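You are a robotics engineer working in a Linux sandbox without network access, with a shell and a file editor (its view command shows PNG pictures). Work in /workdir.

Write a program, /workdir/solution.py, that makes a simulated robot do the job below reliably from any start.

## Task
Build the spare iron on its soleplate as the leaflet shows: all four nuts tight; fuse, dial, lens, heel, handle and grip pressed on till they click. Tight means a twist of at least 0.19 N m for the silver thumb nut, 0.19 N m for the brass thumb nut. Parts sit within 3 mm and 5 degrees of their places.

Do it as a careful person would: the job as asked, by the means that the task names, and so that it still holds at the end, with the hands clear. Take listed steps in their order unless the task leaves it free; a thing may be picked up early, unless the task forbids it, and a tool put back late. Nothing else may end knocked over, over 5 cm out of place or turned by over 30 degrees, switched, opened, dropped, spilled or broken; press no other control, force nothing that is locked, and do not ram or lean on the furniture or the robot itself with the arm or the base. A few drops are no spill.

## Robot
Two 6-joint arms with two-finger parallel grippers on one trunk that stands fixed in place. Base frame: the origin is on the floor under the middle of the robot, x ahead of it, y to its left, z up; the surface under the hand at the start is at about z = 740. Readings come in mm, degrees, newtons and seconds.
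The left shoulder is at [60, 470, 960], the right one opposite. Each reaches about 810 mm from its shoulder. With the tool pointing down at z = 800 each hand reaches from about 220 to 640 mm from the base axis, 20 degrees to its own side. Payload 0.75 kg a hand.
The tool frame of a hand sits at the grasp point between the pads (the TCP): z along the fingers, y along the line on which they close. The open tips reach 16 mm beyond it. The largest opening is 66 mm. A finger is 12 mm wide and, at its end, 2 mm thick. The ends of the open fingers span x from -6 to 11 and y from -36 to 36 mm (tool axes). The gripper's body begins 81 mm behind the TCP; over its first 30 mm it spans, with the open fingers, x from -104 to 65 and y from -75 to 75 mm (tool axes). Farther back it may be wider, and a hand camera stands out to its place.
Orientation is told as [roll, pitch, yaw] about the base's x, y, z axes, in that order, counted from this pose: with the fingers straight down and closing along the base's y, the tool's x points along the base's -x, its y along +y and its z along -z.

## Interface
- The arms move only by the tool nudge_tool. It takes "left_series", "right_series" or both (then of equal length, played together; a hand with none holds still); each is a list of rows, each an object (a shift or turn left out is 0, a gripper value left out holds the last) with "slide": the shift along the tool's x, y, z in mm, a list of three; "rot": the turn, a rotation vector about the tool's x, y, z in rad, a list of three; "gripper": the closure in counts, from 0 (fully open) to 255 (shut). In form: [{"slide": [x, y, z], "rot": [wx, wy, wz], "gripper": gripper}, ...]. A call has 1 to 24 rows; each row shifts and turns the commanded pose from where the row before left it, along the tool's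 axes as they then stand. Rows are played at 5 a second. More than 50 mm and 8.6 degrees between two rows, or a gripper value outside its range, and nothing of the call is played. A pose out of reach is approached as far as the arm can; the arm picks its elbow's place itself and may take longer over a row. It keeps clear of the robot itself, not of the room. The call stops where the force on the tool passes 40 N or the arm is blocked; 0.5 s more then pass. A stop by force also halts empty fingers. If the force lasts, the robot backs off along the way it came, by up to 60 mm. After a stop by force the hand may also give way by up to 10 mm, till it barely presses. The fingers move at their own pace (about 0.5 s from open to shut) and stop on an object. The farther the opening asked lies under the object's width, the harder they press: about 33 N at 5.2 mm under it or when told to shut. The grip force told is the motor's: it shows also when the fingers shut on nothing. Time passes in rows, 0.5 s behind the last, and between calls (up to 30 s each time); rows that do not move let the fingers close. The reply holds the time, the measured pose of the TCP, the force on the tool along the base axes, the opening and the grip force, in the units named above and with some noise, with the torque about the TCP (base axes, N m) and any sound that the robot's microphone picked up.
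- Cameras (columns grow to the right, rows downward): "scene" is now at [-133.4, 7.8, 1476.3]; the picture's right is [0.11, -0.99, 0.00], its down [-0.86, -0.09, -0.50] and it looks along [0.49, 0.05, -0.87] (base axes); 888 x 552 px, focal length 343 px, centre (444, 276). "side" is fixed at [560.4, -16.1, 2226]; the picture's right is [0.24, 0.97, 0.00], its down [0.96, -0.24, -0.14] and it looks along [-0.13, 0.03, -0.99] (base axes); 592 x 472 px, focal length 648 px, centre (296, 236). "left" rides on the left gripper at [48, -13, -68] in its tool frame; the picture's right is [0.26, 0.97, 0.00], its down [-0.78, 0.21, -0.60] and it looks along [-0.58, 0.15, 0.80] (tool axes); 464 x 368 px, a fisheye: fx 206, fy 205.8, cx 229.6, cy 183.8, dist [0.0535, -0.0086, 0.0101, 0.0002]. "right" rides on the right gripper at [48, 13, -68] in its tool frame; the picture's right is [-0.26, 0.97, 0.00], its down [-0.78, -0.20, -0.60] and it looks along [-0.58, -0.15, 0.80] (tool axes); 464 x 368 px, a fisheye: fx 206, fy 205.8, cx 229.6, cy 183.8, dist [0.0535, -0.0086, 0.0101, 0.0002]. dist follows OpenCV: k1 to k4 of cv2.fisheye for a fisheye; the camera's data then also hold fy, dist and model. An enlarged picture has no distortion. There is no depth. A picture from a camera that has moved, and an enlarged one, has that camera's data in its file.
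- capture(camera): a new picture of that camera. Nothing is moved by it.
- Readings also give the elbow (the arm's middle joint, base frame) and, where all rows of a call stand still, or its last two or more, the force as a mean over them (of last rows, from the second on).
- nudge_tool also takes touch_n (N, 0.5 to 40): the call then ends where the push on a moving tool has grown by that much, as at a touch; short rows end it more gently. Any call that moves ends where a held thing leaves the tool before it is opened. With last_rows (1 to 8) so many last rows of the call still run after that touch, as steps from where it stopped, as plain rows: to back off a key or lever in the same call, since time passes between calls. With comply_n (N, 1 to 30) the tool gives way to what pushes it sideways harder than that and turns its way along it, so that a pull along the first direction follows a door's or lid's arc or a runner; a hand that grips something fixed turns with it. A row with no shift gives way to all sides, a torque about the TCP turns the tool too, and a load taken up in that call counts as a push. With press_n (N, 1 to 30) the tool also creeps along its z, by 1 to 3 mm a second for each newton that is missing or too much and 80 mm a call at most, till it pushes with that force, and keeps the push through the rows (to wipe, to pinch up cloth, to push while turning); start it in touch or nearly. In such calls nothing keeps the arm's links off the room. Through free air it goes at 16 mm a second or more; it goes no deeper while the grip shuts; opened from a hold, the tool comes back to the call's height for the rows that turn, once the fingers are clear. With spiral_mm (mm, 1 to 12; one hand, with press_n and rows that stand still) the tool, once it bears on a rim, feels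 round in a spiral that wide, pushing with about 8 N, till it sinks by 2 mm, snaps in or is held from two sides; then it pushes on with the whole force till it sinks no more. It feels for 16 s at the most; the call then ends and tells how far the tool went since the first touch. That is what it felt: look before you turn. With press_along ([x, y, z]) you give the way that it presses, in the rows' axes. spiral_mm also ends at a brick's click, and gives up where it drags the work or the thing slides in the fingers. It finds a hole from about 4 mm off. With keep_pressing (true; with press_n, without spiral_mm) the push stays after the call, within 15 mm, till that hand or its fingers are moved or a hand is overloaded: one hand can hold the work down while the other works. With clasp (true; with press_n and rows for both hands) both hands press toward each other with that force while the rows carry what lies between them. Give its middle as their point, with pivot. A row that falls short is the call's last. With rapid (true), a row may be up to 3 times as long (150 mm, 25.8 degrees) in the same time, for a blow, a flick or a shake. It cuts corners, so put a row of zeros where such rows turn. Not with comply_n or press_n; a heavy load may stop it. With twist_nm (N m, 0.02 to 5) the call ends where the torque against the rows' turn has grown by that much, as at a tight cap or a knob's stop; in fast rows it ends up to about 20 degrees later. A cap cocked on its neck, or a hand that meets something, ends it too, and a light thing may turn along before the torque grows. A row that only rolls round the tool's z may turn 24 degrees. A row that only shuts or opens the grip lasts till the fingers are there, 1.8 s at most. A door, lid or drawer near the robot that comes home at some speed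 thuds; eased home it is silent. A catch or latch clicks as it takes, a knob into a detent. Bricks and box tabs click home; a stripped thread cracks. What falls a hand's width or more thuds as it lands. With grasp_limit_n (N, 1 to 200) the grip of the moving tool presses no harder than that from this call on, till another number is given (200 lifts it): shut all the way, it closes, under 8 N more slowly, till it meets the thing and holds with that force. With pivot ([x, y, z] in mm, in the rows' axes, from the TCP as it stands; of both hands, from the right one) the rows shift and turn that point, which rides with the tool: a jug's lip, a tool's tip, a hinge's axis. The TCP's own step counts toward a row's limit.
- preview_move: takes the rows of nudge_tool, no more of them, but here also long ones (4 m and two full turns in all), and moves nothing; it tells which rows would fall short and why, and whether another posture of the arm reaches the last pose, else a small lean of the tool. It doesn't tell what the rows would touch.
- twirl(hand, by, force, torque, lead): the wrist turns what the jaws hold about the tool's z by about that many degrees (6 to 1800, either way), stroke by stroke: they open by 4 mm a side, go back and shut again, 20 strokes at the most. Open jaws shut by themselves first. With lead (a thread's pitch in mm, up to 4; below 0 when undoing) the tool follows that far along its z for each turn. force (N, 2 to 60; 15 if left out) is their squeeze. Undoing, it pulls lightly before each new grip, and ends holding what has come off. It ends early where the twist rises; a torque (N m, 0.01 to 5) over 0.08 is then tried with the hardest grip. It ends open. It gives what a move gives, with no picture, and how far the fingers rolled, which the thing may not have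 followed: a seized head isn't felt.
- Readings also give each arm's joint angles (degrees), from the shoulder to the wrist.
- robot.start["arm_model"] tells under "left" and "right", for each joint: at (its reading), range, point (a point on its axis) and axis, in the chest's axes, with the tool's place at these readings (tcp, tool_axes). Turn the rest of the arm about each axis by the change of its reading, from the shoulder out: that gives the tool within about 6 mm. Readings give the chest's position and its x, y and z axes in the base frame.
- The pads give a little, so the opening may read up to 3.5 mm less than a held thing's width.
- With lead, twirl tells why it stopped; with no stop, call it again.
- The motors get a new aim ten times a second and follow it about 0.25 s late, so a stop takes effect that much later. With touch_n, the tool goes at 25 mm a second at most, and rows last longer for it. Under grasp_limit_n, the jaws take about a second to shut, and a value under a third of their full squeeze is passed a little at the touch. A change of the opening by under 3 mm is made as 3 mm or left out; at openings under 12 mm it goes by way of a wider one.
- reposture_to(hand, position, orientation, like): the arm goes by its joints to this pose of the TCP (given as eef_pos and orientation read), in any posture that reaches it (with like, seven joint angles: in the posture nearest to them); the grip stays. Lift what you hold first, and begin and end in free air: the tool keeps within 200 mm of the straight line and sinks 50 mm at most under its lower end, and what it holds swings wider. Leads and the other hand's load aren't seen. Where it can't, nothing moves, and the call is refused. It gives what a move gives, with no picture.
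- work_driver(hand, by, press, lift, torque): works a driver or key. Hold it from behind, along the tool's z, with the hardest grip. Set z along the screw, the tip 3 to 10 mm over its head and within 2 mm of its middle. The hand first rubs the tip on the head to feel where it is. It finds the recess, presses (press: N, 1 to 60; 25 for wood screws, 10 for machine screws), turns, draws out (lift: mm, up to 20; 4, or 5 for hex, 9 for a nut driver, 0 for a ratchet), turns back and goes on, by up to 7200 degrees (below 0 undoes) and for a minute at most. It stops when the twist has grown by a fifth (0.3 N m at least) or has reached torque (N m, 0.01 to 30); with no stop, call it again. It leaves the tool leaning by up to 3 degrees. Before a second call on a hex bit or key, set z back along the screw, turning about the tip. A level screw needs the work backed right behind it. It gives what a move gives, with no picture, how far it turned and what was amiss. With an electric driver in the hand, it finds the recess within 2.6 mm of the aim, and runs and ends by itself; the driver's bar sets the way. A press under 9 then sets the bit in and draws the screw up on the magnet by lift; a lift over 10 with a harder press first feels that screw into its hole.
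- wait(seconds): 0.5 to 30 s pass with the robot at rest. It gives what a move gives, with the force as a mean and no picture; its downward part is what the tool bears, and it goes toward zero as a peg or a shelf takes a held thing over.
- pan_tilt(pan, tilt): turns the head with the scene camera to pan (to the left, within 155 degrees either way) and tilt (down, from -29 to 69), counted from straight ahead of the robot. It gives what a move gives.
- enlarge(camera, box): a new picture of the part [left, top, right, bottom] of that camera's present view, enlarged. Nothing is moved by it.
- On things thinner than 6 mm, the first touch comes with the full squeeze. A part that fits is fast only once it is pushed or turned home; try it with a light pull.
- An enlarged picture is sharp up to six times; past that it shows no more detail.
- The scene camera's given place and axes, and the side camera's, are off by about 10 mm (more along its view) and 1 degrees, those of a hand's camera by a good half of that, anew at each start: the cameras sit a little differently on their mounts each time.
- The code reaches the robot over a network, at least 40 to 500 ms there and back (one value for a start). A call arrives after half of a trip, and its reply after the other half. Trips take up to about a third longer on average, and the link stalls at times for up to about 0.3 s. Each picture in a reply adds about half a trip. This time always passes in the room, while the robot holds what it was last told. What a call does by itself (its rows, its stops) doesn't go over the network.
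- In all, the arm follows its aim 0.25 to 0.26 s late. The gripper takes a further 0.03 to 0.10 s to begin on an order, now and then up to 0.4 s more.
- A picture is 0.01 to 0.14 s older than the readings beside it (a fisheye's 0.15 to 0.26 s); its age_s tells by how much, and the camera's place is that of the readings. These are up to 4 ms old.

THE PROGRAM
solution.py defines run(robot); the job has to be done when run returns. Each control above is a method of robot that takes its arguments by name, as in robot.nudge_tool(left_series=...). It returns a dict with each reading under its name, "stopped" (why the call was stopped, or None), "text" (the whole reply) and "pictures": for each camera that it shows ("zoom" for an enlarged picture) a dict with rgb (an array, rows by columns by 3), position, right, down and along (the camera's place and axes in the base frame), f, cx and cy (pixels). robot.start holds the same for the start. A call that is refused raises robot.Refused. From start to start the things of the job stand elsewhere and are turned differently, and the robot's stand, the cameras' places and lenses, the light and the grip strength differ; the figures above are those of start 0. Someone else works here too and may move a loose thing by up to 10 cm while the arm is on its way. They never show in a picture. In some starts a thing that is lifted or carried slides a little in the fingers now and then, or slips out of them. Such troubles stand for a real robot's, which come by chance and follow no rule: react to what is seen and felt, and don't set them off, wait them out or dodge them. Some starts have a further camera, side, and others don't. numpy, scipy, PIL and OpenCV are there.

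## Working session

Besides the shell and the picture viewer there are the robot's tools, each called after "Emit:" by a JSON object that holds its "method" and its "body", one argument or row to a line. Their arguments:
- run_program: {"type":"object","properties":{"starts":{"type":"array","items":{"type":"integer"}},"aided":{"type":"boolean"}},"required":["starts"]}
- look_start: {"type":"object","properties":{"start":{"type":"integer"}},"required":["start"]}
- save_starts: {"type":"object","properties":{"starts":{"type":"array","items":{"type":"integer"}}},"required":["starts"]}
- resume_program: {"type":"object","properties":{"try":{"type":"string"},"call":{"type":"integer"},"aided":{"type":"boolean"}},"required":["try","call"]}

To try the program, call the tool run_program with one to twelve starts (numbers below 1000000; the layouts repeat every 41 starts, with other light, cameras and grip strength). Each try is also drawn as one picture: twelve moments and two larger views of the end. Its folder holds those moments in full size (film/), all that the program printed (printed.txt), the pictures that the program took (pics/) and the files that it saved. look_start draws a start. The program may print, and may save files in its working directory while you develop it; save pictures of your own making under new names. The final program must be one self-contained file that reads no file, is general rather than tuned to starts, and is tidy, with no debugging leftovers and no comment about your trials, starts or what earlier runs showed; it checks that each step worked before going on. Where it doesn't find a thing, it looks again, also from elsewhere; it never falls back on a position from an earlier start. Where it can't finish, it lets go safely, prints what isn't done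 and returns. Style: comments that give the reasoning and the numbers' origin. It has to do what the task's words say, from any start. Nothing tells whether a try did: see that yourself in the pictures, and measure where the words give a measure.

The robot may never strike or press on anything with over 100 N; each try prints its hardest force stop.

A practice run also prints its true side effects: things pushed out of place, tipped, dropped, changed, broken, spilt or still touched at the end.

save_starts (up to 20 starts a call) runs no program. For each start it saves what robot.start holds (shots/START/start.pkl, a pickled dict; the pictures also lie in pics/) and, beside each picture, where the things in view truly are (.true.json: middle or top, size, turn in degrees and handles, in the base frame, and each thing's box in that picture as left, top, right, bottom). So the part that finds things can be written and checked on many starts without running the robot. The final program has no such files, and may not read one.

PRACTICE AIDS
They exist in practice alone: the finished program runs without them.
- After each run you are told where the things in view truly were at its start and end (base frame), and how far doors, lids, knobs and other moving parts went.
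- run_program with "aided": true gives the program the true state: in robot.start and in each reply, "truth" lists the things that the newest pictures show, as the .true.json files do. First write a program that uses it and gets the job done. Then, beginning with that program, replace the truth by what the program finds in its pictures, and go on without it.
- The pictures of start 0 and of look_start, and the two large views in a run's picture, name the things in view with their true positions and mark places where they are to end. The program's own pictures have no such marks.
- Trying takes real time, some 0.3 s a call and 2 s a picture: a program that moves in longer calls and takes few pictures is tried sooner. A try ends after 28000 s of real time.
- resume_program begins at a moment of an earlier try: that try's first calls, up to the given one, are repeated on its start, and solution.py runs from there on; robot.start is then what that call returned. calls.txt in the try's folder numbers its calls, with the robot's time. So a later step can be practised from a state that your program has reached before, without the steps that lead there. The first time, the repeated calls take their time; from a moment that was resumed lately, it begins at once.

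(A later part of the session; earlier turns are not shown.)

Emit:
{"method": "run_program", "body": {
  "starts": [0,2,21,24,35,37,5,19,30,9],
  "aided": true
}}

```text
start 0: the program ran to its end; ended at 488 s after 384 calls; force stops 0; side effects: none; picture: runs/025_start0/film.png
truly, at the start (base frame, mm): brown heating element middle [402.0, 399.0, 758.0], turned -90.0 degrees; white insulating plate middle [490.0, 399.0, 758.0], turned -90.0 degrees; black pressure plate middle [616.0, 468.0, 758.0], turned -137.0 degrees; white spacer middle [342.0, 298.0, 756.0], turned -132.0 degrees; white spacer middle [432.0, 243.0, 756.0], turned 146.0 degrees; blue thermostat middle [650.0, 353.0, 760.0], turned 104.0 degrees; white terminal block middle [598.0, 235.0, 758.0], turned -96.0 degrees; teal skirt middle [560.0, -228.0, 760.0], turned -90.0 degrees; cream hood middle [424.0, -225.0, 767.0], turned -90.0 degrees; silver thumb nut middle [426.0, 520.0, 745.0], turned -102.0 degrees; silver thumb nut middle [478.0, 209.0, 753.0], turned 37.0 degrees; red fuse middle [687.0, 290.0, 747.0], turned 23.0 degrees; brass thumb nut middle [317.0, -348.0, 753.0], turned 31.0 degrees; brass thumb nut middle [308.0, -255.0, 753.0], turned -27.0 degrees; heat dial middle [470.0, -380.0, 754.0], turned -90.0 degrees; orange lamp lens middle [394.0, -403.0, 754.0], turned -134.0 degrees
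truly, at the end (base frame, mm): brown heating element middle [482.0, 35.0, 768.0], turned -92.0 degrees; white insulating plate middle [482.0, 35.0, 772.0], turned -92.0 degrees; black pressure plate middle [483.0, 35.0, 781.0], turned -91.0 degrees; white spacer middle [342.0, 298.0, 756.0], turned -132.0 degrees; white spacer middle [432.0, 243.0, 756.0], turned 146.0 degrees; blue thermostat middle [650.0, 353.0, 760.0], turned 104.0 degrees; white terminal block middle [598.0, 235.0, 758.0], turned -96.0 degrees; teal skirt middle [560.0, -228.0, 760.0], turned -90.0 degrees; cream hood middle [424.0, -225.0, 767.0], turned -90.0 degrees; silver thumb nut middle [426.0, 520.0, 745.0], turned -102.0 degrees; silver thumb nut middle [483.0, 87.0, 787.0], turned -11.0 degrees; red fuse middle [687.0, 290.0, 747.0], turned 23.0 degrees; brass thumb nut middle [317.0, -348.0, 753.0], turned 31.0 degrees; brass thumb nut middle [308.0, -255.0, 753.0], turned -27.0 degrees; heat dial middle [470.0, -380.0, 754.0], turned -90.0 degrees; orange lamp lens middle [394.0, -403.0, 754.0], turned -134.0 degrees
Stopped Trouble('the silver nut could not be fitted')
eleme:43 insul:39 press:86 silve:183 silve:FAIL74 cpu 65 mem 337

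start 2: the program ran to its end; ended at 1546 s after 896 calls; force stops 2, the hardest at 40 N; side effects: none; picture: runs/025_start2/film.png
truly, at the start (base frame, mm): brown heating element middle [452.0, 349.0, 758.0], turned -90.0 degrees; white insulating plate middle [540.0, 349.0, 758.0], turned -90.0 degrees; black pressure plate middle [725.0, 379.0, 747.0], turned 80.0 degrees; white spacer middle [478.0, 218.0, 756.0], turned -111.0 degrees; white spacer middle [377.0, 151.0, 756.0], turned 100.0 degrees; blue thermostat middle [607.0, 282.0, 768.0], turned -72.0 degrees; white terminal block middle [647.0, 188.0, 758.0], turned -94.0 degrees; teal skirt middle [610.0, -278.0, 760.0], turned -90.0 degrees; cream hood middle [474.0, -275.0, 767.0], turned -90.0 degrees; silver thumb nut middle [435.0, 240.0, 753.0], turned -90.0 degrees; silver thumb nut middle [491.0, 142.0, 752.0], turned -177.0 degrees; red fuse middle [616.0, 474.0, 747.0], turned -123.0 degrees; brass thumb nut middle [375.0, -380.0, 753.0], turned -90.0 degrees; brass thumb nut middle [353.0, -424.0, 753.0], turned 132.0 degrees; heat dial middle [538.0, -419.0, 754.0], turned 97.0 degrees; orange lamp lens middle [448.0, -463.0, 754.0], turned -87.0 degrees
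truly, at the end (base frame, mm): brown heating element middle [531.0, -15.0, 768.0], turned -90.0 degrees; white insulating plate middle [530.0, -15.0, 772.0], turned -90.0 degrees; black pressure plate middle [534.0, 89.0, 784.0], turned 88.0 degrees; white spacer middle [477.0, 220.0, 756.0], turned -111.0 degrees; white spacer middle [376.0, 153.0, 756.0], turned 100.0 degrees; blue thermostat middle [626.0, 229.0, 768.0], turned -22.0 degrees; white terminal block middle [646.0, 190.0, 758.0], turned -94.0 degrees; teal skirt middle [610.0, -278.0, 760.0], turned -90.0 degrees; cream hood middle [474.0, -275.0, 767.0], turned -90.0 degrees; silver thumb nut middle [434.0, 242.0, 753.0], turned -90.0 degrees; silver thumb nut middle [490.0, 143.0, 752.0], turned -178.0 degrees; red fuse middle [616.0, 474.0, 747.0], turned -123.0 degrees; brass thumb nut middle [375.0, -380.0, 753.0], turned -90.0 degrees; brass thumb nut middle [353.0, -424.0, 753.0], turned 132.0 degrees; heat dial middle [538.0, -419.0, 754.0], turned 97.0 degrees; orange lamp lens middle [448.0, -463.0, 754.0], turned -87.0 degrees
Stopped Trouble('the pressure plate could not be fitted')
eleme:39 insul:38 press:FAIL1404 cpu 602 mem 337

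start 21: the program ran to its end; ended at 2703 s after 1960 calls; force stops 2, the hardest at 40 N; side effects: dry block on the floor; dry fuse on the floor; picture: runs/025_start21/film.png
truly, at the start (base frame, mm): brown heating element middle [434.0, 350.0, 758.0], turned -92.0 degrees; white insulating plate middle [522.0, 347.0, 758.0], turned -92.0 degrees; black pressure plate middle [723.0, 296.0, 747.0], turned -102.0 degrees; white spacer middle [361.0, 252.0, 756.0], turned 154.0 degrees; white spacer middle [342.0, 141.0, 748.0], turned 54.0 degrees; blue thermostat middle [617.0, 348.0, 768.0], turned 139.0 degrees; white terminal block middle [598.0, 176.0, 758.0], turned -92.0 degrees; teal skirt middle [610.0, -278.0, 760.0], turned -90.0 degrees; cream hood middle [474.0, -275.0, 767.0], turned -90.0 degrees; silver thumb nut middle [442.0, 223.0, 753.0], turned -45.0 degrees; silver thumb nut middle [382.0, 167.0, 753.0], turned 95.0 degrees; red fuse middle [629.0, 394.0, 755.0], turned -91.0 degrees; brass thumb nut middle [375.0, -380.0, 753.0], turned -90.0 degrees; brass thumb nut middle [375.0, -437.0, 753.0], turned -90.0 degrees; heat dial middle [491.0, -474.0, 752.0], turned 135.0 degrees; orange lamp lens middle [420.0, -457.0, 754.0], turned -143.0 degrees
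truly, at the end (base frame, mm): brown heating element middle [529.0, -18.0, 768.0], turned -91.0 degrees; white insulating plate middle [529.0, -18.0, 772.0], turned -91.0 degrees; black pressure plate middle [529.0, -16.0, 781.0], turned -90.0 degrees; white spacer middle [531.0, 34.0, 801.0], turned -45.0 degrees; white spacer middle [529.0, -46.0, 801.0], turned 28.0 degrees; blue thermostat middle [530.0, -5.0, 802.0], turned 90.0 degrees; white terminal block middle [143.0, 329.0, 9.0], turned -158.0 degrees; teal skirt middle [530.0, -16.0, 772.0], turned -91.0 degrees; cream hood middle [530.0, -12.0, 804.0], turned -90.0 degrees; silver thumb nut middle [529.0, -46.0, 787.0], turned 165.0 degrees; silver thumb nut middle [531.0, 34.0, 787.0], turned 2.0 degrees; red fuse middle [153.0, 334.0, 9.0], turned 117.0 degrees; brass thumb nut middle [526.0, -40.0, 827.0], turned 67.0 degrees; brass thumb nut middle [531.0, 34.0, 819.0], turned -46.0 degrees; heat dial middle [491.0, -474.0, 752.0], turned 135.0 degrees; orange lamp lens middle [420.0, -457.0, 754.0], turned -142.0 degrees
Stopped Trouble('the brass nut could not be fitted: the brass nut is not where it was')
Stopped Late()
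eleme:56 insul:50 press:135 silve:264 silve:227 termi:42 therm:197 space:930 space:84 fuse:69 skirt:48 hood:42 brass:246 brass:FAIL218 cpu 155 mem 345

start 24: the program ran to its end; ended at 2514 s after 1571 calls; force stops 4, the hardest at 40 N; side effects: none; picture: runs/025_start24/film.png
truly, at the start (base frame, mm): brown heating element middle [452.0, 349.0, 758.0], turned -90.0 degrees; white insulating plate middle [540.0, 349.0, 758.0], turned -90.0 degrees; black pressure plate middle [603.0, 432.0, 755.0], turned -41.0 degrees; white spacer middle [330.0, 258.0, 747.0], turned 75.0 degrees; white spacer middle [454.0, 176.0, 756.0], turned 104.0 degrees; blue thermostat middle [624.0, 287.0, 768.0], turned -30.0 degrees; white terminal block middle [657.0, 169.0, 758.0], turned 23.0 degrees; teal skirt middle [610.0, -278.0, 760.0], turned -90.0 degrees; cream hood middle [474.0, -275.0, 767.0], turned -90.0 degrees; silver thumb nut middle [349.0, 206.0, 753.0], turned -123.0 degrees; silver thumb nut middle [341.0, 156.0, 752.0], turned -71.0 degrees; red fuse middle [544.0, 211.0, 755.0], turned -144.0 degrees; brass thumb nut middle [375.0, -380.0, 753.0], turned -90.0 degrees; brass thumb nut middle [337.0, -463.0, 750.0], turned 63.0 degrees; heat dial middle [498.0, -425.0, 754.0], turned -23.0 degrees; orange lamp lens middle [600.0, -498.0, 747.0], turned 174.0 degrees
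truly, at the end (base frame, mm): brown heating element middle [531.0, -7.0, 768.0], turned -90.0 degrees; white insulating plate middle [530.0, -7.0, 772.0], turned -90.0 degrees; black pressure plate middle [531.0, -6.0, 781.0], turned -89.0 degrees; white spacer middle [531.0, -35.0, 801.0], turned 35.0 degrees; white spacer middle [531.0, 45.0, 801.0], turned -16.0 degrees; blue thermostat middle [531.0, 5.0, 802.0], turned -88.0 degrees; white terminal block middle [530.0, 78.0, 776.0], turned 90.0 degrees; teal skirt middle [531.0, -4.0, 772.0], turned -90.0 degrees; cream hood middle [530.0, -1.0, 804.0], turned -89.0 degrees; silver thumb nut middle [530.0, 45.0, 787.0], turned 55.0 degrees; silver thumb nut middle [531.0, -35.0, 787.0], turned 48.0 degrees; red fuse middle [530.0, 78.0, 787.0], turned -91.0 degrees; brass thumb nut middle [375.0, -380.0, 753.0], turned -90.0 degrees; brass thumb nut middle [530.0, 45.0, 820.0], turned -72.0 degrees; heat dial middle [498.0, -425.0, 754.0], turned -23.0 degrees; orange lamp lens middle [600.0, -498.0, 747.0], turned 174.0 degrees
CRASH AttributeError("'NoneType' object has no attribute 'relax'")
eleme:71 insul:70 press:242 silve:417 silve:253 termi:118 therm:278 space:52 space:201 fuse:278 skirt:62 hood:151 brass:FAIL239 cpu 121 mem 332

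start 35: the program ran to its end; ended at 1677 s after 1091 calls; force stops 0; side effects: none; picture: runs/025_start35/film.png
truly, at the start (base frame, mm): brown heating element middle [502.0, 449.0, 758.0], turned -90.0 degrees; white insulating plate middle [590.0, 449.0, 758.0], turned -90.0 degrees; black pressure plate middle [666.0, 553.0, 754.0], turned -79.0 degrees; white spacer middle [506.0, 320.0, 756.0], turned 4.0 degrees; white spacer middle [558.0, 261.0, 756.0], turned 154.0 degrees; blue thermostat middle [656.0, 326.0, 768.0], turned 81.0 degrees; white terminal block middle [651.0, 271.0, 758.0], turned 133.0 degrees; teal skirt middle [660.0, -178.0, 760.0], turned -90.0 degrees; cream hood middle [524.0, -175.0, 767.0], turned -90.0 degrees; silver thumb nut middle [397.0, 334.0, 753.0], turned -137.0 degrees; silver thumb nut middle [456.0, 295.0, 753.0], turned 136.0 degrees; red fuse middle [644.0, 415.0, 755.0], turned 158.0 degrees; brass thumb nut middle [425.0, -280.0, 753.0], turned -90.0 degrees; brass thumb nut middle [425.0, -337.0, 753.0], turned -90.0 degrees; heat dial middle [570.0, -330.0, 754.0], turned -90.0 degrees; orange lamp lens middle [474.0, -329.0, 754.0], turned -6.0 degrees
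truly, at the end (base frame, mm): brown heating element middle [582.0, 84.0, 768.0], turned -90.0 degrees; white insulating plate middle [582.0, 84.0, 772.0], turned -90.0 degrees; black pressure plate middle [582.0, 85.0, 781.0], turned -89.0 degrees; white spacer middle [583.0, 136.0, 801.0], turned -108.0 degrees; white spacer middle [582.0, 56.0, 801.0], turned 111.0 degrees; blue thermostat middle [582.0, 96.0, 802.0], turned 91.0 degrees; white terminal block middle [583.0, 167.0, 776.0], turned 89.0 degrees; teal skirt middle [582.0, 87.0, 772.0], turned -91.0 degrees; cream hood middle [582.0, 89.0, 804.0], turned -89.0 degrees; silver thumb nut middle [582.0, 56.0, 787.0], turned -57.0 degrees; silver thumb nut middle [582.0, 136.0, 787.0], turned 89.0 degrees; red fuse middle [583.0, 167.0, 787.0], turned 88.0 degrees; brass thumb nut middle [582.0, 136.0, 819.0], turned 11.0 degrees; brass thumb nut middle [582.0, 56.0, 819.0], turned -27.0 degrees; heat dial middle [570.0, -330.0, 754.0], turned -90.0 degrees; orange lamp lens middle [474.0, -329.0, 754.0], turned -5.0 degrees
CRASH AttributeError("'NoneType' object has no attribute 'relax'")
eleme:45 insul:35 press:51 silve:241 silve:272 termi:33 therm:26 space:75 space:42 fuse:42 skirt:80 hood:81 brass:264 brass:FAIL321 cpu 71 mem 332

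start 37: the program ran to its end; ended at 770 s after 458 calls; force stops 0; side effects: none; picture: runs/025_start37/film.png
truly, at the start (base frame, mm): brown heating element middle [452.0, 348.0, 758.0], turned -90.0 degrees; white insulating plate middle [539.0, 348.0, 758.0], turned -90.0 degrees; black pressure plate middle [634.0, 386.0, 763.0], turned -167.0 degrees; white spacer middle [489.0, 460.0, 747.0], turned -179.0 degrees; white spacer middle [536.0, 146.0, 756.0], turned 45.0 degrees; blue thermostat middle [602.0, 226.0, 768.0], turned -150.0 degrees; white terminal block middle [635.0, 125.0, 749.0], turned 94.0 degrees; teal skirt middle [610.0, -278.0, 760.0], turned -90.0 degrees; cream hood middle [474.0, -275.0, 767.0], turned -90.0 degrees; silver thumb nut middle [508.0, 248.0, 753.0], turned -118.0 degrees; silver thumb nut middle [397.0, 201.0, 753.0], turned -179.0 degrees; red fuse middle [744.0, 298.0, 747.0], turned 127.0 degrees; brass thumb nut middle [375.0, -380.0, 753.0], turned -90.0 degrees; brass thumb nut middle [351.0, -337.0, 753.0], turned -105.0 degrees; heat dial middle [518.0, -452.0, 754.0], turned -114.0 degrees; orange lamp lens middle [597.0, -490.0, 747.0], turned -159.0 degrees
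truly, at the end (base frame, mm): brown heating element middle [529.0, -14.0, 768.0], turned -90.0 degrees; white insulating plate middle [529.0, -13.0, 772.0], turned -90.0 degrees; black pressure plate middle [630.0, 12.0, 755.0], turned 86.0 degrees; white spacer middle [489.0, 460.0, 747.0], turned -179.0 degrees; white spacer middle [536.0, 146.0, 756.0], turned 45.0 degrees; blue thermostat middle [602.0, 226.0, 768.0], turned -150.0 degrees; white terminal block middle [635.0, 125.0, 749.0], turned 94.0 degrees; teal skirt middle [610.0, -278.0, 760.0], turned -90.0 degrees; cream hood middle [474.0, -275.0, 767.0], turned -90.0 degrees; silver thumb nut middle [508.0, 248.0, 753.0], turned -118.0 degrees; silver thumb nut middle [397.0, 201.0, 753.0], turned -179.0 degrees; red fuse middle [744.0, 298.0, 747.0], turned 127.0 degrees; brass thumb nut middle [375.0, -380.0, 753.0], turned -90.0 degrees; brass thumb nut middle [351.0, -337.0, 753.0], turned -105.0 degrees; heat dial middle [518.0, -452.0, 754.0], turned -114.0 degrees; orange lamp lens middle [597.0, -490.0, 747.0], turned -159.0 degrees
Stopped Trouble('the pressure plate could not be fitted')
eleme:52 insul:57 press:FAIL571 cpu 162 mem 341

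start 5: the program ran to its end; ended at 618 s after 388 calls; force stops 0; side effects: none; picture: runs/025_start5/film.png
truly, at the start (base frame, mm): brown heating element middle [402.0, 399.0, 758.0], turned -90.0 degrees; white insulating plate middle [490.0, 399.0, 758.0], turned -90.0 degrees; black pressure plate middle [608.0, 412.0, 761.0], turned -99.0 degrees; white spacer middle [418.0, 278.0, 756.0], turned 176.0 degrees; white spacer middle [271.0, 234.0, 747.0], turned 88.0 degrees; blue thermostat middle [509.0, 263.0, 768.0], turned 2.0 degrees; white terminal block middle [558.0, 209.0, 758.0], turned -64.0 degrees; teal skirt middle [560.0, -228.0, 760.0], turned -90.0 degrees; cream hood middle [424.0, -225.0, 767.0], turned -90.0 degrees; silver thumb nut middle [273.0, 386.0, 745.0], turned 78.0 degrees; silver thumb nut middle [341.0, 249.0, 753.0], turned 52.0 degrees; red fuse middle [665.0, 292.0, 747.0], turned -74.0 degrees; brass thumb nut middle [307.0, -335.0, 753.0], turned -150.0 degrees; brass thumb nut middle [309.0, -419.0, 752.0], turned 119.0 degrees; heat dial middle [455.0, -370.0, 754.0], turned 135.0 degrees; orange lamp lens middle [374.0, -411.0, 754.0], turned -54.0 degrees
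truly, at the end (base frame, mm): brown heating element middle [480.0, 38.0, 768.0], turned -91.0 degrees; white insulating plate middle [480.0, 38.0, 772.0], turned -91.0 degrees; black pressure plate middle [481.0, 38.0, 781.0], turned -90.0 degrees; white spacer middle [418.0, 278.0, 756.0], turned 176.0 degrees; white spacer middle [271.0, 234.0, 747.0], turned 88.0 degrees; blue thermostat middle [509.0, 263.0, 768.0], turned 2.0 degrees; white terminal block middle [558.0, 209.0, 758.0], turned -64.0 degrees; teal skirt middle [560.0, -228.0, 760.0], turned -90.0 degrees; cream hood middle [424.0, -225.0, 767.0], turned -90.0 degrees; silver thumb nut middle [273.0, 386.0, 745.0], turned 78.0 degrees; silver thumb nut middle [481.0, 89.0, 787.0], turned 62.0 degrees; red fuse middle [665.0, 292.0, 747.0], turned -74.0 degrees; brass thumb nut middle [307.0, -335.0, 753.0], turned -150.0 degrees; brass thumb nut middle [309.0, -419.0, 752.0], turned 119.0 degrees; heat dial middle [455.0, -370.0, 754.0], turned 135.0 degrees; orange lamp lens middle [374.0, -411.0, 754.0], turned -54.0 degrees
Stopped Trouble('the silver nut could not be fitted')
eleme:53 insul:46 press:87 silve:207 silve:FAIL139 cpu 76 mem 335

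start 19: the program ran to its end; ended at 619 s after 433 calls; force stops 4, the hardest at 40 N; side effects: none; picture: runs/025_start19/film.png
truly, at the start (base frame, mm): brown heating element middle [402.0, 299.0, 758.0], turned -90.0 degrees; white insulating plate middle [490.0, 299.0, 758.0], turned -90.0 degrees; black pressure plate middle [659.0, 329.0, 751.0], turned -66.0 degrees; white spacer middle [327.0, 199.0, 756.0], turned 89.0 degrees; white spacer middle [437.0, 148.0, 756.0], turned -60.0 degrees; blue thermostat middle [524.0, 410.0, 764.0], turned -94.0 degrees; white terminal block middle [604.0, 111.0, 758.0], turned -42.0 degrees; teal skirt middle [560.0, -328.0, 760.0], turned -90.0 degrees; cream hood middle [424.0, -325.0, 767.0], turned -90.0 degrees; silver thumb nut middle [287.0, 187.0, 750.0], turned -47.0 degrees; silver thumb nut middle [355.0, 112.0, 753.0], turned 151.0 degrees; red fuse middle [555.0, 201.0, 755.0], turned -71.0 degrees; brass thumb nut middle [287.0, -439.0, 750.0], turned -71.0 degrees; brass thumb nut middle [316.0, -519.0, 752.0], turned -135.0 degrees; heat dial middle [495.0, -500.0, 754.0], turned 34.0 degrees; orange lamp lens middle [399.0, -502.0, 754.0], turned 48.0 degrees
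truly, at the end (base frame, mm): brown heating element middle [479.0, -63.0, 768.0], turned -89.0 degrees; white insulating plate middle [480.0, -63.0, 772.0], turned -89.0 degrees; black pressure plate middle [573.0, 57.0, 755.0], turned -67.0 degrees; white spacer middle [326.0, 202.0, 756.0], turned 89.0 degrees; white spacer middle [437.0, 152.0, 756.0], turned -59.0 degrees; blue thermostat middle [520.0, 415.0, 764.0], turned -89.0 degrees; white terminal block middle [667.0, 42.0, 750.0], turned -5.0 degrees; teal skirt middle [560.0, -328.0, 760.0], turned -90.0 degrees; cream hood middle [424.0, -325.0, 767.0], turned -90.0 degrees; silver thumb nut middle [287.0, 188.0, 750.0], turned -43.0 degrees; silver thumb nut middle [355.0, 115.0, 753.0], turned 152.0 degrees; red fuse middle [554.0, 207.0, 755.0], turned -71.0 degrees; brass thumb nut middle [287.0, -439.0, 750.0], turned -71.0 degrees; brass thumb nut middle [316.0, -519.0, 752.0], turned -135.0 degrees; heat dial middle [495.0, -500.0, 754.0], turned 34.0 degrees; orange lamp lens middle [399.0, -502.0, 754.0], turned 48.0 degrees
Stopped Trouble('the pressure plate could not be fitted')
eleme:43 insul:33 press:FAIL453 cpu 174 mem 339

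start 30: the program ran to its end; ended at 2709 s after 1993 calls; force stops 2, the hardest at 46 N; side effects: dry lens on the floor; dry handle on the floor; picture: runs/025_start30/film.png
truly, at the start (base frame, mm): brown heating element middle [395.0, 451.0, 758.0], turned -89.0 degrees; white insulating plate middle [483.0, 453.0, 758.0], turned -89.0 degrees; black pressure plate middle [548.0, 510.0, 760.0], turned 121.0 degrees; white spacer middle [440.0, 343.0, 756.0], turned -89.0 degrees; white spacer middle [341.0, 232.0, 747.0], turned 4.0 degrees; blue thermostat middle [491.0, 320.0, 768.0], turned -84.0 degrees; white terminal block middle [600.0, 235.0, 749.0], turned -81.0 degrees; teal skirt middle [562.0, -173.0, 760.0], turned -91.0 degrees; cream hood middle [426.0, -169.0, 767.0], turned -91.0 degrees; silver thumb nut middle [348.0, 334.0, 753.0], turned -45.0 degrees; silver thumb nut middle [286.0, 255.0, 751.0], turned 37.0 degrees; red fuse middle [634.0, 347.0, 751.0], turned -126.0 degrees; brass thumb nut middle [304.0, -269.0, 753.0], turned 106.0 degrees; brass thumb nut middle [286.0, -353.0, 750.0], turned -19.0 degrees; heat dial middle [470.0, -324.0, 754.0], turned -91.0 degrees; orange lamp lens middle [428.0, -345.0, 754.0], turned -136.0 degrees
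truly, at the end (base frame, mm): brown heating element middle [478.0, 91.0, 768.0], turned -90.0 degrees; white insulating plate middle [477.0, 91.0, 772.0], turned -90.0 degrees; black pressure plate middle [477.0, 91.0, 781.0], turned -90.0 degrees; white spacer middle [476.0, 143.0, 801.0], turned -135.0 degrees; white spacer middle [478.0, 62.0, 801.0], turned -145.0 degrees; blue thermostat middle [477.0, 103.0, 802.0], turned -90.0 degrees; white terminal block middle [477.0, 175.0, 776.0], turned -90.0 degrees; teal skirt middle [478.0, 93.0, 772.0], turned -89.0 degrees; cream hood middle [477.0, 97.0, 804.0], turned -90.0 degrees; silver thumb nut middle [477.0, 143.0, 787.0], turned -17.0 degrees; silver thumb nut middle [478.0, 63.0, 787.0], turned 178.0 degrees; red fuse middle [477.0, 175.0, 787.0], turned -89.0 degrees; brass thumb nut middle [478.0, 63.0, 819.0], turned 80.0 degrees; brass thumb nut middle [477.0, 143.0, 819.0], turned 75.0 degrees; heat dial middle [416.0, -26.0, 820.0], turned -7.0 degrees; teal heel rest middle [414.0, 76.0, 865.0], turned -1.0 degrees
Stopped Late()
eleme:47 insul:38 press:55 silve:199 silve:203 termi:828 therm:37 space:39 space:35 fuse:109 skirt:135 hood:193 brass:321 brass:178 heel:FAIL178 cpu 208 mem 341

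start 9: the program ran to its end; ended at 1671 s after 904 calls; force stops 0; side effects: none; picture: runs/025_start9/film.png
truly, at the start (base frame, mm): brown heating element middle [452.0, 349.0, 758.0], turned -90.0 degrees; white insulating plate middle [540.0, 349.0, 758.0], turned -90.0 degrees; black pressure plate middle [646.0, 462.0, 753.0], turned 60.0 degrees; white spacer middle [504.0, 245.0, 756.0], turned -33.0 degrees; white spacer middle [540.0, 162.0, 756.0], turned -122.0 degrees; blue thermostat middle [689.0, 252.0, 765.0], turned 67.0 degrees; white terminal block middle [611.0, 192.0, 758.0], turned -67.0 degrees; teal skirt middle [610.0, -278.0, 760.0], turned -90.0 degrees; cream hood middle [474.0, -275.0, 767.0], turned -90.0 degrees; silver thumb nut middle [322.0, 361.0, 745.0], turned 81.0 degrees; silver thumb nut middle [383.0, 205.0, 753.0], turned 167.0 degrees; red fuse middle [695.0, 311.0, 747.0], turned -159.0 degrees; brass thumb nut middle [358.0, -361.0, 753.0], turned -99.0 degrees; brass thumb nut middle [375.0, -437.0, 753.0], turned -90.0 degrees; heat dial middle [479.0, -471.0, 752.0], turned 162.0 degrees; orange lamp lens middle [478.0, -408.0, 754.0], turned 119.0 degrees
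truly, at the end (base frame, mm): brown heating element middle [529.0, -15.0, 768.0], turned -89.0 degrees; white insulating plate middle [529.0, -15.0, 772.0], turned -90.0 degrees; black pressure plate middle [625.0, 12.0, 755.0], turned -88.0 degrees; white spacer middle [504.0, 245.0, 756.0], turned -33.0 degrees; white spacer middle [540.0, 162.0, 756.0], turned -122.0 degrees; blue thermostat middle [689.0, 252.0, 765.0], turned 67.0 degrees; white terminal block middle [611.0, 192.0, 758.0], turned -67.0 degrees; teal skirt middle [610.0, -278.0, 760.0], turned -90.0 degrees; cream hood middle [474.0, -275.0, 767.0], turned -90.0 degrees; silver thumb nut middle [322.0, 361.0, 745.0], turned 81.0 degrees; silver thumb nut middle [383.0, 205.0, 753.0], turned 167.0 degrees; red fuse middle [695.0, 311.0, 747.0], turned -159.0 degrees; brass thumb nut middle [358.0, -361.0, 753.0], turned -99.0 degrees; brass thumb nut middle [375.0, -437.0, 753.0], turned -90.0 degrees; heat dial middle [479.0, -471.0, 752.0], turned 162.0 degrees; orange lamp lens middle [478.0, -408.0, 754.0], turned 119.0 degrees
Stopped Trouble('the pressure plate could not be fitted')
eleme:48 insul:37 press:FAIL1506 cpu 611 mem 339
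```

```bash
cd /workdir && for s in 0 5; do echo "== $s"; grep -v " sight \| neighbour " runs/025_start$s/notes.txt | cut -c1-170 | tail -42; done
```

```text
== 0
#295 t410 l stop  stopped in row 4 (left hand): the torque grew by the amount asked; the comm 5 0.1 12.0 23.4
#299 t412 l examine silver nut [28] sup 0.64 n411 step [-0.1 -0.1 -0.1] [ 0.1 -0.5  0. ]
#299 t412 l screwed silver nut 1.6 2 0.0 2.1
#300 t414 l clicked silver nut 0.1 0.0 0.5 [-0.  -0.1  0. ]
#300 t414 l STEP silver nut 
#300 t414 l route silver nut 
#304 t418 l examine silver nut [29] sup 0.64 n414 step [-0.6 -5.4  0.1] [0.7 0.7 2.3]
#304 t418 l route silver nut 
#304 t418 l TROUBLE silver nut no hand can get at the silver nut
#312 t0 - survey  [] [] [-1.8 -2.7] [-2.  -2.3]
#312 t0 - route silver nut 
#316 t428 l examine silver nut [30] sup 0.58 n408 step [-0.6  0.5 -0. ] [-0.   1.   0.2]
#316 t428 l route silver nut 
#316 t428 l TROUBLE silver nut no hand can get at the silver nut
#324 t0 - survey  [] [] [-1.8 -2.8] [-2.  -2.3]
#324 t0 - route silver nut 
#328 t438 l examine silver nut [31] sup 0.62 n409 step [-0.3  0.1 -0.4] [-0.2  0.4 -0.6]
#328 t438 l route silver nut 
#328 t438 l TROUBLE silver nut no hand can get at the silver nut
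#336 t0 - survey  [] [] [-1.8 -2.8] [-2.  -2.3]
#336 t0 - route silver nut 
#340 t450 l examine silver nut [32] sup 0.63 n411 step [-0.2  0.8 -0.6] [-0.3  0.6 -0.7]
#340 t450 l route silver nut 
#340 t450 l TROUBLE silver nut no hand can get at the silver nut
#348 t0 - survey  [] [] [-1.8 -2.8] [-2.  -2.3]
#348 t0 - route silver nut 
#352 t461 l examine silver nut [33] sup 0.62 n410 step [ 0.6  0.6 -0.3] [-0.3  0.3 -1. ]
#352 t461 l route silver nut 
#352 t461 l TROUBLE silver nut no hand can get at the silver nut
#360 t0 - survey  [] [] [-1.8 -2.8] [-2.  -2.3]
#360 t0 - route silver nut 
#364 t473 l examine silver nut [34] sup 0.54 n410 step [-0.2  0.8 -0.9] [-0.6  0.3 -0.7]
#364 t473 l route silver nut 
#364 t473 l TROUBLE silver nut no hand can get at the silver nut
#372 t0 - survey  [] [] [-1.8 -2.8] [-2.  -2.2]
#372 t0 - route silver nut 
#376 t484 l examine silver nut [35] sup 0.60 n409 step [-0.2  2.  -0.7] [-0.6  0.2 -0.5]
#376 t484 l route silver nut 
#376 t484 l TROUBLE silver nut no hand can get at the silver nut
#384 t0 - survey  [] [] [-1.8 -2.8] [-2.  -2.3]
#384 t0 - FAILED silver nut the silver nut could not be fitted
#384 t0 - STOP  Trouble('the silver nut could not be fitted')
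== 5
#264 t465 l stop  stopped in row 4 (left hand): the torque grew by the amount asked; the comm 5 0.2 10.0 22.1
#268 t468 l examine silver nut [23] sup 0.66 n407 step [-0.7 -0.2 -0.3] [ 0.1 -0.3  0.1]
#268 t468 l screwed silver nut 1.6 2 0 2.3
#269 t471 l clicked silver nut 0.8 -0.0 0.3 [-0.7 -0.2 -0. ]
#269 t471 l STEP silver nut 
#269 t471 l route silver nut 
#273 t477 l examine silver nut [24] sup 0.68 n414 step [ 0.6 -0.3 -0.3] [-0.3  0.7 -0.1]
#273 t477 l route silver nut 
#273 t477 l TROUBLE silver nut no hand can get at the silver nut
#286 t0 - survey  [] [] [-0.7 -1.5] [-0.7 -1.6]
#286 t0 - route silver nut 
#290 t497 l examine silver nut [25] sup 0.64 n411 step [-0.7  0.2 -0.5] [0.3 0.9 0.6]
#290 t497 l route silver nut 
#290 t497 l TROUBLE silver nut no hand can get at the silver nut
#303 t0 - survey  [] [] [-0.7 -1.4] [-0.8 -1.6]
#303 t0 - route silver nut 
#307 t518 l examine silver nut [26] sup 0.68 n410 step [ 0.   0.5 -0.8] [ 0.9  0.1 -0.3]
#307 t518 l route silver nut 
#307 t518 l TROUBLE silver nut no hand can get at the silver nut
#320 t0 - survey  [] [] [-0.7 -1.4] [-0.9 -1.6]
#320 t0 - route silver nut 
#324 t541 l examine silver nut [27] sup 0.68 n411 step [-0.6  0.3 -0.6] [ 0.6  0.3 -1.7]
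#324 t541 l route silver nut 
#324 t541 l TROUBLE silver nut no hand can get at the silver nut
#337 t0 - survey  [] [] [-0.7 -1.5] [-0.9 -1.5]
#337 t0 - route silver nut 
#341 t563 l examine silver nut [28] sup 0.68 n412 step [-0.6  0.2 -0.4] [0.3 0.1 0.1]
#341 t563 l route silver nut 
#341 t563 l TROUBLE silver nut no hand can get at the silver nut
#354 t0 - survey  [] [] [-0.7 -1.4] [-0.9 -1.6]
#354 t0 - route silver nut 
#358 t584 l examine silver nut [29] sup 0.69 n411 step [-0.5  0.4 -0.7] [0.9 0.3 0.1]
#358 t584 l route silver nut 
#358 t584 l TROUBLE silver nut no hand can get at the silver nut
#371 t0 - survey  [] [] [-0.7 -1.5] [-0.9 -1.5]
#371 t0 - route silver nut 
#375 t606 l examine silver nut [30] sup 0.66 n413 step [-0.5  0.2 -0.4] [0.2 0.  0.1]
#375 t606 l route silver nut 
#375 t606 l TROUBLE silver nut no hand can get at the silver nut
#388 t0 - survey  [] [] [-0.7 -1.4] [-0.9 -1.6]
#388 t0 - FAILED silver nut the silver nut could not be fitted
#388 t0 - STOP  Trouble('the silver nut could not be fitted')
```

```bash
cd /workdir && for s in 2 9 19 37; do echo "== $s"; grep -v " sight \| neighbour " runs/025_start$s/notes.txt | sed -n '/STEP pressure/,$p' | cut -c1-150 | head -36; done
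```

```text
== 2
#115 t141 l STEP pressure plate 
#115 t141 l route pressure plate 16.1 0 125 [-520.7 -111.2    0. ]
#119 t146 l examine pressure plate [12] sup 0.71 n584 step [-0.6 -0.2  0.8] [ 0.1 -0.2  0.3]
#123 t150 l grasp pressure plate 0.2 [0.2 1.  0.2] 55.0 [-8.3 55.9 67.  -3.5 16.5  1.9]
#124 t151 l width pressure plate 32.7 33
#126 t154 l hoist  10.7 [ 0.4 -0.6 -4. ] 534.2 664.1 None
#127 t154 l hold pressure plate [13] sup 0.48 n266 step [0.1 0.3 0.3] [ 0.1  0.  -0.4]
#129 t156 l TROUBLE pressure plate the arm was stopped on its way (stopped in row 4 (left hand): the force on the tool passed its limit at 40 N (the r
#144 t0 - survey  ['pressure plate'] [] [-0.1 -0.1] [-0.2 -0. ]
#144 t0 - route pressure plate 13.7 0 123 [-520.7 -111.2    0. ]
#148 t176 l examine pressure plate [14] sup 0.62 n565 step [ 0.5 -0.6  0.6] [-0.2  0.1  0. ]
#154 t182 l grasp pressure plate 0.2 [-0.2  0.2  0.2] 55.0 [ -7.4  50.1  75.8 -12.5  17.9  11. ]
#155 t184 l width pressure plate 32.7 33
#158 t187 l hoist  12.0 [-0.1  0.7 -3.3] 512.5 632.2 None
#159 t187 l hold pressure plate [15] sup 0.53 n266 step [0.2 0.6 0.2] [ 0.1 -0.3 -0.2]
#164 t194 l hold pressure plate [16] sup 0.73 n528 step [-0.1 -0.1  0. ] [-0.2 -0.4  0.2]
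#179 t207 l route pressure plate 5.2 0 85 False
#184 t218 l examine pressure plate [17] sup 0.67 n596 step [ 0.8  0.1 -1.8] [-0.2  0.7 -0.8]
#190 t224 l grasp pressure plate -0.6 [ 0.2 -0.6 -0.6] 66.0 [  34.7   26.3  143.1 -103.4   37.9  -16.8]
#191 t225 l width pressure plate 56.1 56.4
#192 t227 l hoist  0.0 [-1.3 -1.1 -3.1] 242.3 320.6 None
#193 t227 l hold pressure plate [18] sup 0.71 n292 step [ -0.6  -0.7 -11.8] [-9.7  5.7  0.1]
#197 t233 l hold pressure plate [19] sup 0.16 n582 step [ -4.4  -0.1 -19.5] [-2.2 22.1  0.4]
#197 t233 l guide pressure plate [20] sup 0.30 n153 step [0.1 0.3 0. ] [ 0.   0.  -0.1]
#204 t239 l entry pressure plate 43.8 50.4 [-0.6 -1.1 43.8] 0.0
#207 t241 l snag pressure plate 42.8 0.0
#210 t247 l snag pressure plate 42.7 0.0
#213 t252 l snag pressure plate 42.5 0.0
#216 t258 l seat pressure plate 41.5 0.0 [-0.1  2.  41.5]
#221 t262 l examine pressure plate [21] sup 0.15 n593 step [-0.9 -0.3  1.4] [-0.2  1.1 -0.1]
#225 t266 l examine pressure plate [22] sup 0.13 n594 step [-0.5 -1.  -1. ] [-0.6 -0.3  1.5]
#229 t270 l examine pressure plate [23] sup 0.06 n546 step [-0.  -1.1 -1.9] [-0.4 -0.7  0.6]
#234 t278 l examine pressure plate [24] sup 0.12 n582 step [-1.2 -0.2 -2.7] [0.1 0.2 0.2]
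#238 t282 l examine pressure plate [25] sup 0.09 n583 step [-0.9 -2.1 -5.1] [-1.7 -0.5  0.4]
#238 t282 l TROUBLE pressure plate the pressure plate is not on its place
#247 t0 - survey  ['thermostat'] ['pressure plate'] [-1.7 -1.2] [-0.2 -0.1]
== 9
#114 t160 l STEP pressure plate 
#114 t160 l route pressure plate 4.2 0 85 False
#119 t173 l examine pressure plate [11] sup 0.76 n595 step [ 0.6 -0.6  0.3] [ 0.2 -0.1  0. ]
#123 t178 l grasp pressure plate -1.0 [-0.2  0.1 -1. ] 66.0 [-19.1  50.7  75.9  48.3  51.5  69.2]
#124 t180 l width pressure plate 56.3 56.4
#126 t183 l hoist  11.6 [ 0.4 -0.4 -4.9] 511.7 561.3 None
#127 t183 l hold pressure plate [12] sup 0.75 n296 step [-1.5  0.6 -3.8] [-1.9 -3.4  0.3]
#133 t198 l hold pressure plate [13] sup 0.31 n591 step [ -3.9   1.3 -18.6] [ 1.3 19.4  1.5]
#133 t198 l guide pressure plate [14] sup 0.74 n160 step [1. 0. 0.] [-0. -0. -0.]
#183 t247 l entry pressure plate 58.9 50.4 [-9.8 12.  58.9] 44.6
#186 t254 l stirred in pressure plate 61.0
#190 t256 l hold pressure plate [15] sup 0.39 n562 step [ -5.8   4.3 -23.3] [ 0.5 22.9  4.8]
#190 t256 l TROUBLE pressure plate the pressure plate has slid in the fingers
#191 t259 l hoist  11.6 [ 1.5 -2.2 -2. ] 530.0 629.6 None
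#208 t0 - survey  ['pressure plate'] ['pressure plate'] [-0.5  0.3] [-0.4  0.2]
#208 t0 - route pressure plate 7.1 0 88 False
#212 t290 l examine pressure plate [16] sup 0.13 n490 step [-1.8  6.1 -3.9] [-4.7 14.5 -4.6]
#212 t290 l trial pressure plate [17] sup 0.09 n270 step [-1.8 -0.5 -0.2] [-0.4 -3.3  2.7]
#216 t295 l examine pressure plate [18] sup 0.10 n589 step [ 1.7  0.7 -1.7] [ 0.8  2.  -1.6]
#216 t295 l trial pressure plate [19] sup 0.21 n258 step [-0.3 -0.6  0. ] [-6.8 -1.9 -3.4]
#221 t305 l examine pressure plate [20] sup 0.18 n594 step [-2.4  2.  -4.9] [ -0.7 -14.3  -5.6]
#221 t305 l trial pressure plate [21] sup 0.54 n284 step [-2.5  3.3  0.8] [-6.8 -0.7 -0.3]
#222 t312 l route pressure plate 
#222 t312 l TROUBLE pressure plate no hand can get at the pressure plate
#235 t0 - survey  [] ['pressure plate'] [-0.4  0.3] [-0.4  0.2]
#354 t0 - survey  [] ['pressure plate'] [-0.4  0.3] [-0.4  0.3]
#441 t772 r TROUBLE pressure plate the pressure plate is nowhere to be seen
#454 t0 - survey  [] [] [-0.4  0.3] [-0.5  0.3]
#466 t0 - survey  [] ['pressure plate'] [-0.4  0.3] [-0.5  0.3]
#553 t997 r TROUBLE pressure plate the pressure plate is nowhere to be seen
#566 t0 - survey  [] [] [-0.3  0.4] [-0.5  0.3]
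#578 t0 - survey  [] ['pressure plate'] [-0.4  0.3] [-0.5  0.3]
#665 t1216 r TROUBLE pressure plate the pressure plate is nowhere to be seen
#678 t0 - survey  [] [] [-0.4  0.4] [-0.5  0.3]
#690 t0 - survey  [] ['pressure plate'] [-0.4  0.4] [-0.5  0.3]
#779 t1435 r TROUBLE pressure plate the pressure plate is nowhere to be seen
== 19
#113 t150 l STEP pressure plate 
#113 t150 l route pressure plate 4.8 0 88 False
#118 t158 l examine pressure plate [11] sup 0.71 n574 step [-2.3 -0.6  0.4] [0.2 0.4 0.2]
#128 t168 l grasp pressure plate -1.4 [-0.8 -0.9 -1.4] 66.0 [  5.   59.5  65.6 -57.   61.5 103.9]
#129 t169 l width pressure plate 56.2 56.4
#131 t172 l hoist  10.5 [-0.7 -0.6 -1.3] 533.5 575.7 None
#132 t172 l hold pressure plate [12] sup 0.47 n216 step [ 3.1 -2.8 -0. ] [-1.2  2.  -4.4]
#134 t177 l TROUBLE pressure plate the part slipped out of the fingers
#147 t0 - survey  ['terminal block'] ['terminal block'] [-0.4 -0.2] [ 0.1 -0.1]
#147 t0 - route pressure plate 20.2 0 176 [  -1.4 -165.     0. ]
#152 t206 l examine pressure plate [13] sup 0.29 n580 step [0.7 1.3 0.9] [0.9 0.1 0.5]
#152 t206 l trial pressure plate [14] sup 0.17 n267 step [-0.7  0.5 -0.1] [1.3 0.3 2. ]
#156 t213 l examine pressure plate [15] sup 0.41 n560 step [ 1.4 -3.7  1.5] [ 3.1 -1.  -0.5]
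#156 t213 l trial pressure plate [16] sup 0.42 n280 step [-4.1 -1.6  1.5] [ 0.3 -2.2 -1.4]
#157 t217 l route pressure plate 21.0 0 174 [ -61.4 -165.     0. ]
#161 t220 l examine pressure plate [17] sup 0.51 n584 step [-0.9 -1.3  3.5] [-2.9  1.5  0.8]
#165 t225 l grasp pressure plate -0.9 [ 0.2 -0.2 -0.9] 66.0 [-39.8  65.3  45.2  -9.2  32.9  20.9]
#166 t226 l width pressure plate 0.0 38.6
#167 t227 l TROUBLE pressure plate the fingers did not shut on the pressure plate
#182 t0 - survey  ['pressure plate', 'terminal block'] ['terminal block'] [-0.4 -0.2] [ 0.1 -0.1]
#182 t0 - route pressure plate 
#186 t255 l examine pressure plate [18] sup 0.40 n563 step [ 1.5 -3.5  1.6] [2.6 0.1 0.3]
#186 t255 l trial pressure plate [19] sup 0.15 n286 step [-1.7  0.4  0. ] [-1.2 -1.1 -2.1]
#186 t255 l route pressure plate 23.0 0 174 [ -61.4 -165.     0. ]
#190 t261 l examine pressure plate [20] sup 0.46 n586 step [-1.3 -0.7  2.3] [-2.1  0.9  0.4]
#197 t268 l grasp pressure plate -0.3 [-1.2 -0.5 -0.3] 66.0 [-39.7  67.   41.8  -3.6  33.8  13. ]
#198 t269 l width pressure plate 0.0 38.6
#199 t270 l TROUBLE pressure plate the fingers did not shut on the pressure plate
#214 t0 - survey  ['pressure plate', 'terminal block'] ['terminal block'] [-0.4 -0.2] [ 0.1 -0.1]
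#214 t0 - route pressure plate 14.8 0 84 False
#219 t300 l examine pressure plate [21] sup 0.25 n582 step [ 1.8 -2.1  0.9] [0.7 2.1 2.6]
#219 t300 l trial pressure plate [22] sup 0.15 n230 step [ 1.3 -3.  -0.1] [-0.8  2.1  3.8]
#223 t306 l examine pressure plate [23] sup 0.38 n557 step [ 1.5 -3.8  2. ] [3.4 0.9 0.3]
#223 t306 l trial pressure plate [24] sup 0.11 n295 step [-0.2  0.8  0. ] [ 2.4  4.  -1. ]
#233 t319 l grasp pressure plate 11.2 [ 0.9  1.4 11.2] 60.4 [-33.6  62.6  51.6 -31.8  33.7  57.3]
#233 t319 l TROUBLE pressure plate something is in the way of the fingers at the pressure plate
== 37
#121 t191 l STEP pressure plate 
#121 t191 l route pressure plate 8.2 0 11 [-520.7  -11.2    0. ]
#125 t198 l examine pressure plate [11] sup 0.71 n592 step [-0.1  1.6 -1.4] [-0.2 -0.1 -0.1]
#135 t211 l grasp pressure plate -0.7 [ 0.4 -0.4 -0.7] 66.0 [ -5.8  49.1  70.8  -8.1  41.5 -17.9]
#136 t212 l width pressure plate 55.4 55.8
#138 t216 l hoist  11.1 [-0.4  2.2  0.4] 526.9 592.6 None
#139 t216 l hold pressure plate [12] sup 0.66 n279 step [-0.4  0.4  0.1] [ 0.3  0.3 -0. ]
#143 t223 l hold pressure plate [13] sup 0.65 n565 step [-0.  -0.   0.2] [0.3 0.4 0. ]
#149 t232 l route pressure plate 4.9 0 85 False
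#153 t238 l examine pressure plate [14] sup 0.69 n596 step [ 1.9  2.3 -0.1] [ 0.   0.4 -0.3]
#164 t251 l grasp pressure plate -0.7 [-0.3 -0.5 -0.7] 66.0 [ 24.5  32.2 125.3 -98.6  32.8 -35.3]
#165 t253 l width pressure plate 56.2 56.4
#167 t256 l hoist  7.2 [-0.2 -1.7 -2.7] 326.2 417.2 None
#168 t256 l hold pressure plate [15] sup 0.69 n293 step [ -1.1  -2.5 -13. ] [-10.3   6.6  -0.3]
#174 t266 l hold pressure plate [16] sup 0.13 n579 step [ -0.4   8.3 -11.7] [-0.2 14.3  9.7]
#174 t266 l guide pressure plate [17] sup 0.53 n192 step [ 0.  -0.4  0. ] [-0.  0.  0.]
#196 t293 l entry pressure plate 93.6 50.4 [-4.   5.1 93.6] 0.0
#199 t299 l stirred in pressure plate 93.5
#203 t302 l hold pressure plate [18] sup 0.00 n0 step [0. 0. 0.] [0. 0. 0.]
#203 t302 l guide pressure plate [19] sup 0.25 n234 step [-0.1 -0.6  0.1] [-0.   0.   0.1]
#225 t329 l entry pressure plate 92.5 50.4 [ 3.2 -1.9 92.5] 0.0
#228 t336 l stirred in pressure plate 94.6
#232 t339 l hold pressure plate [20] sup 0.00 n0 step [0. 0. 0.] [0. 0. 0.]
#232 t339 l guide pressure plate [21] sup 0.26 n242 step [ 0.  -0.4  0. ] [-0.  0.  0.]
#254 t366 l entry pressure plate 93.1 50.4 [ 2.7 -1.9 93.1] 0.0
#257 t373 l stirred in pressure plate 94.7
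#258 t374 l TROUBLE pressure plate the pressure plate does not go on
#276 t0 - survey  ['pressure plate'] ['pressure plate'] [0.  0.1] [-0.   0.2]
#276 t0 - route pressure plate 7.1 0 87 False
#280 t409 l examine pressure plate [22] sup 0.26 n591 step [-43.4   3.9  -9.6] [-12.3  14.9  -1.4]
#280 t409 l trial pressure plate [23] sup 0.21 n273 step [-0.5 -2.  -0.1] [ 0.1 -2.7 -1.6]
#284 t416 l examine pressure plate [24] sup 0.14 n566 step [-0.6 13.3  6.9] [-16.5   1.3  -3.4]
#284 t416 l trial pressure plate [25] sup 0.15 n294 step [-2.1 -4.6 -0.4] [ 3.3  0.3 -0.2]
#288 t422 l examine pressure plate [26] sup 0.34 n581 step [ -8.7 -23.5 -17.6] [ 3.8 -1.1 -0.8]
#288 t422 l trial pressure plate [27] sup 0.31 n239 step [ 0.5 -0.6 -0. ] [-8.2  3.1  0.9]
#289 t427 l route pressure plate 5.1 0 87 False
```

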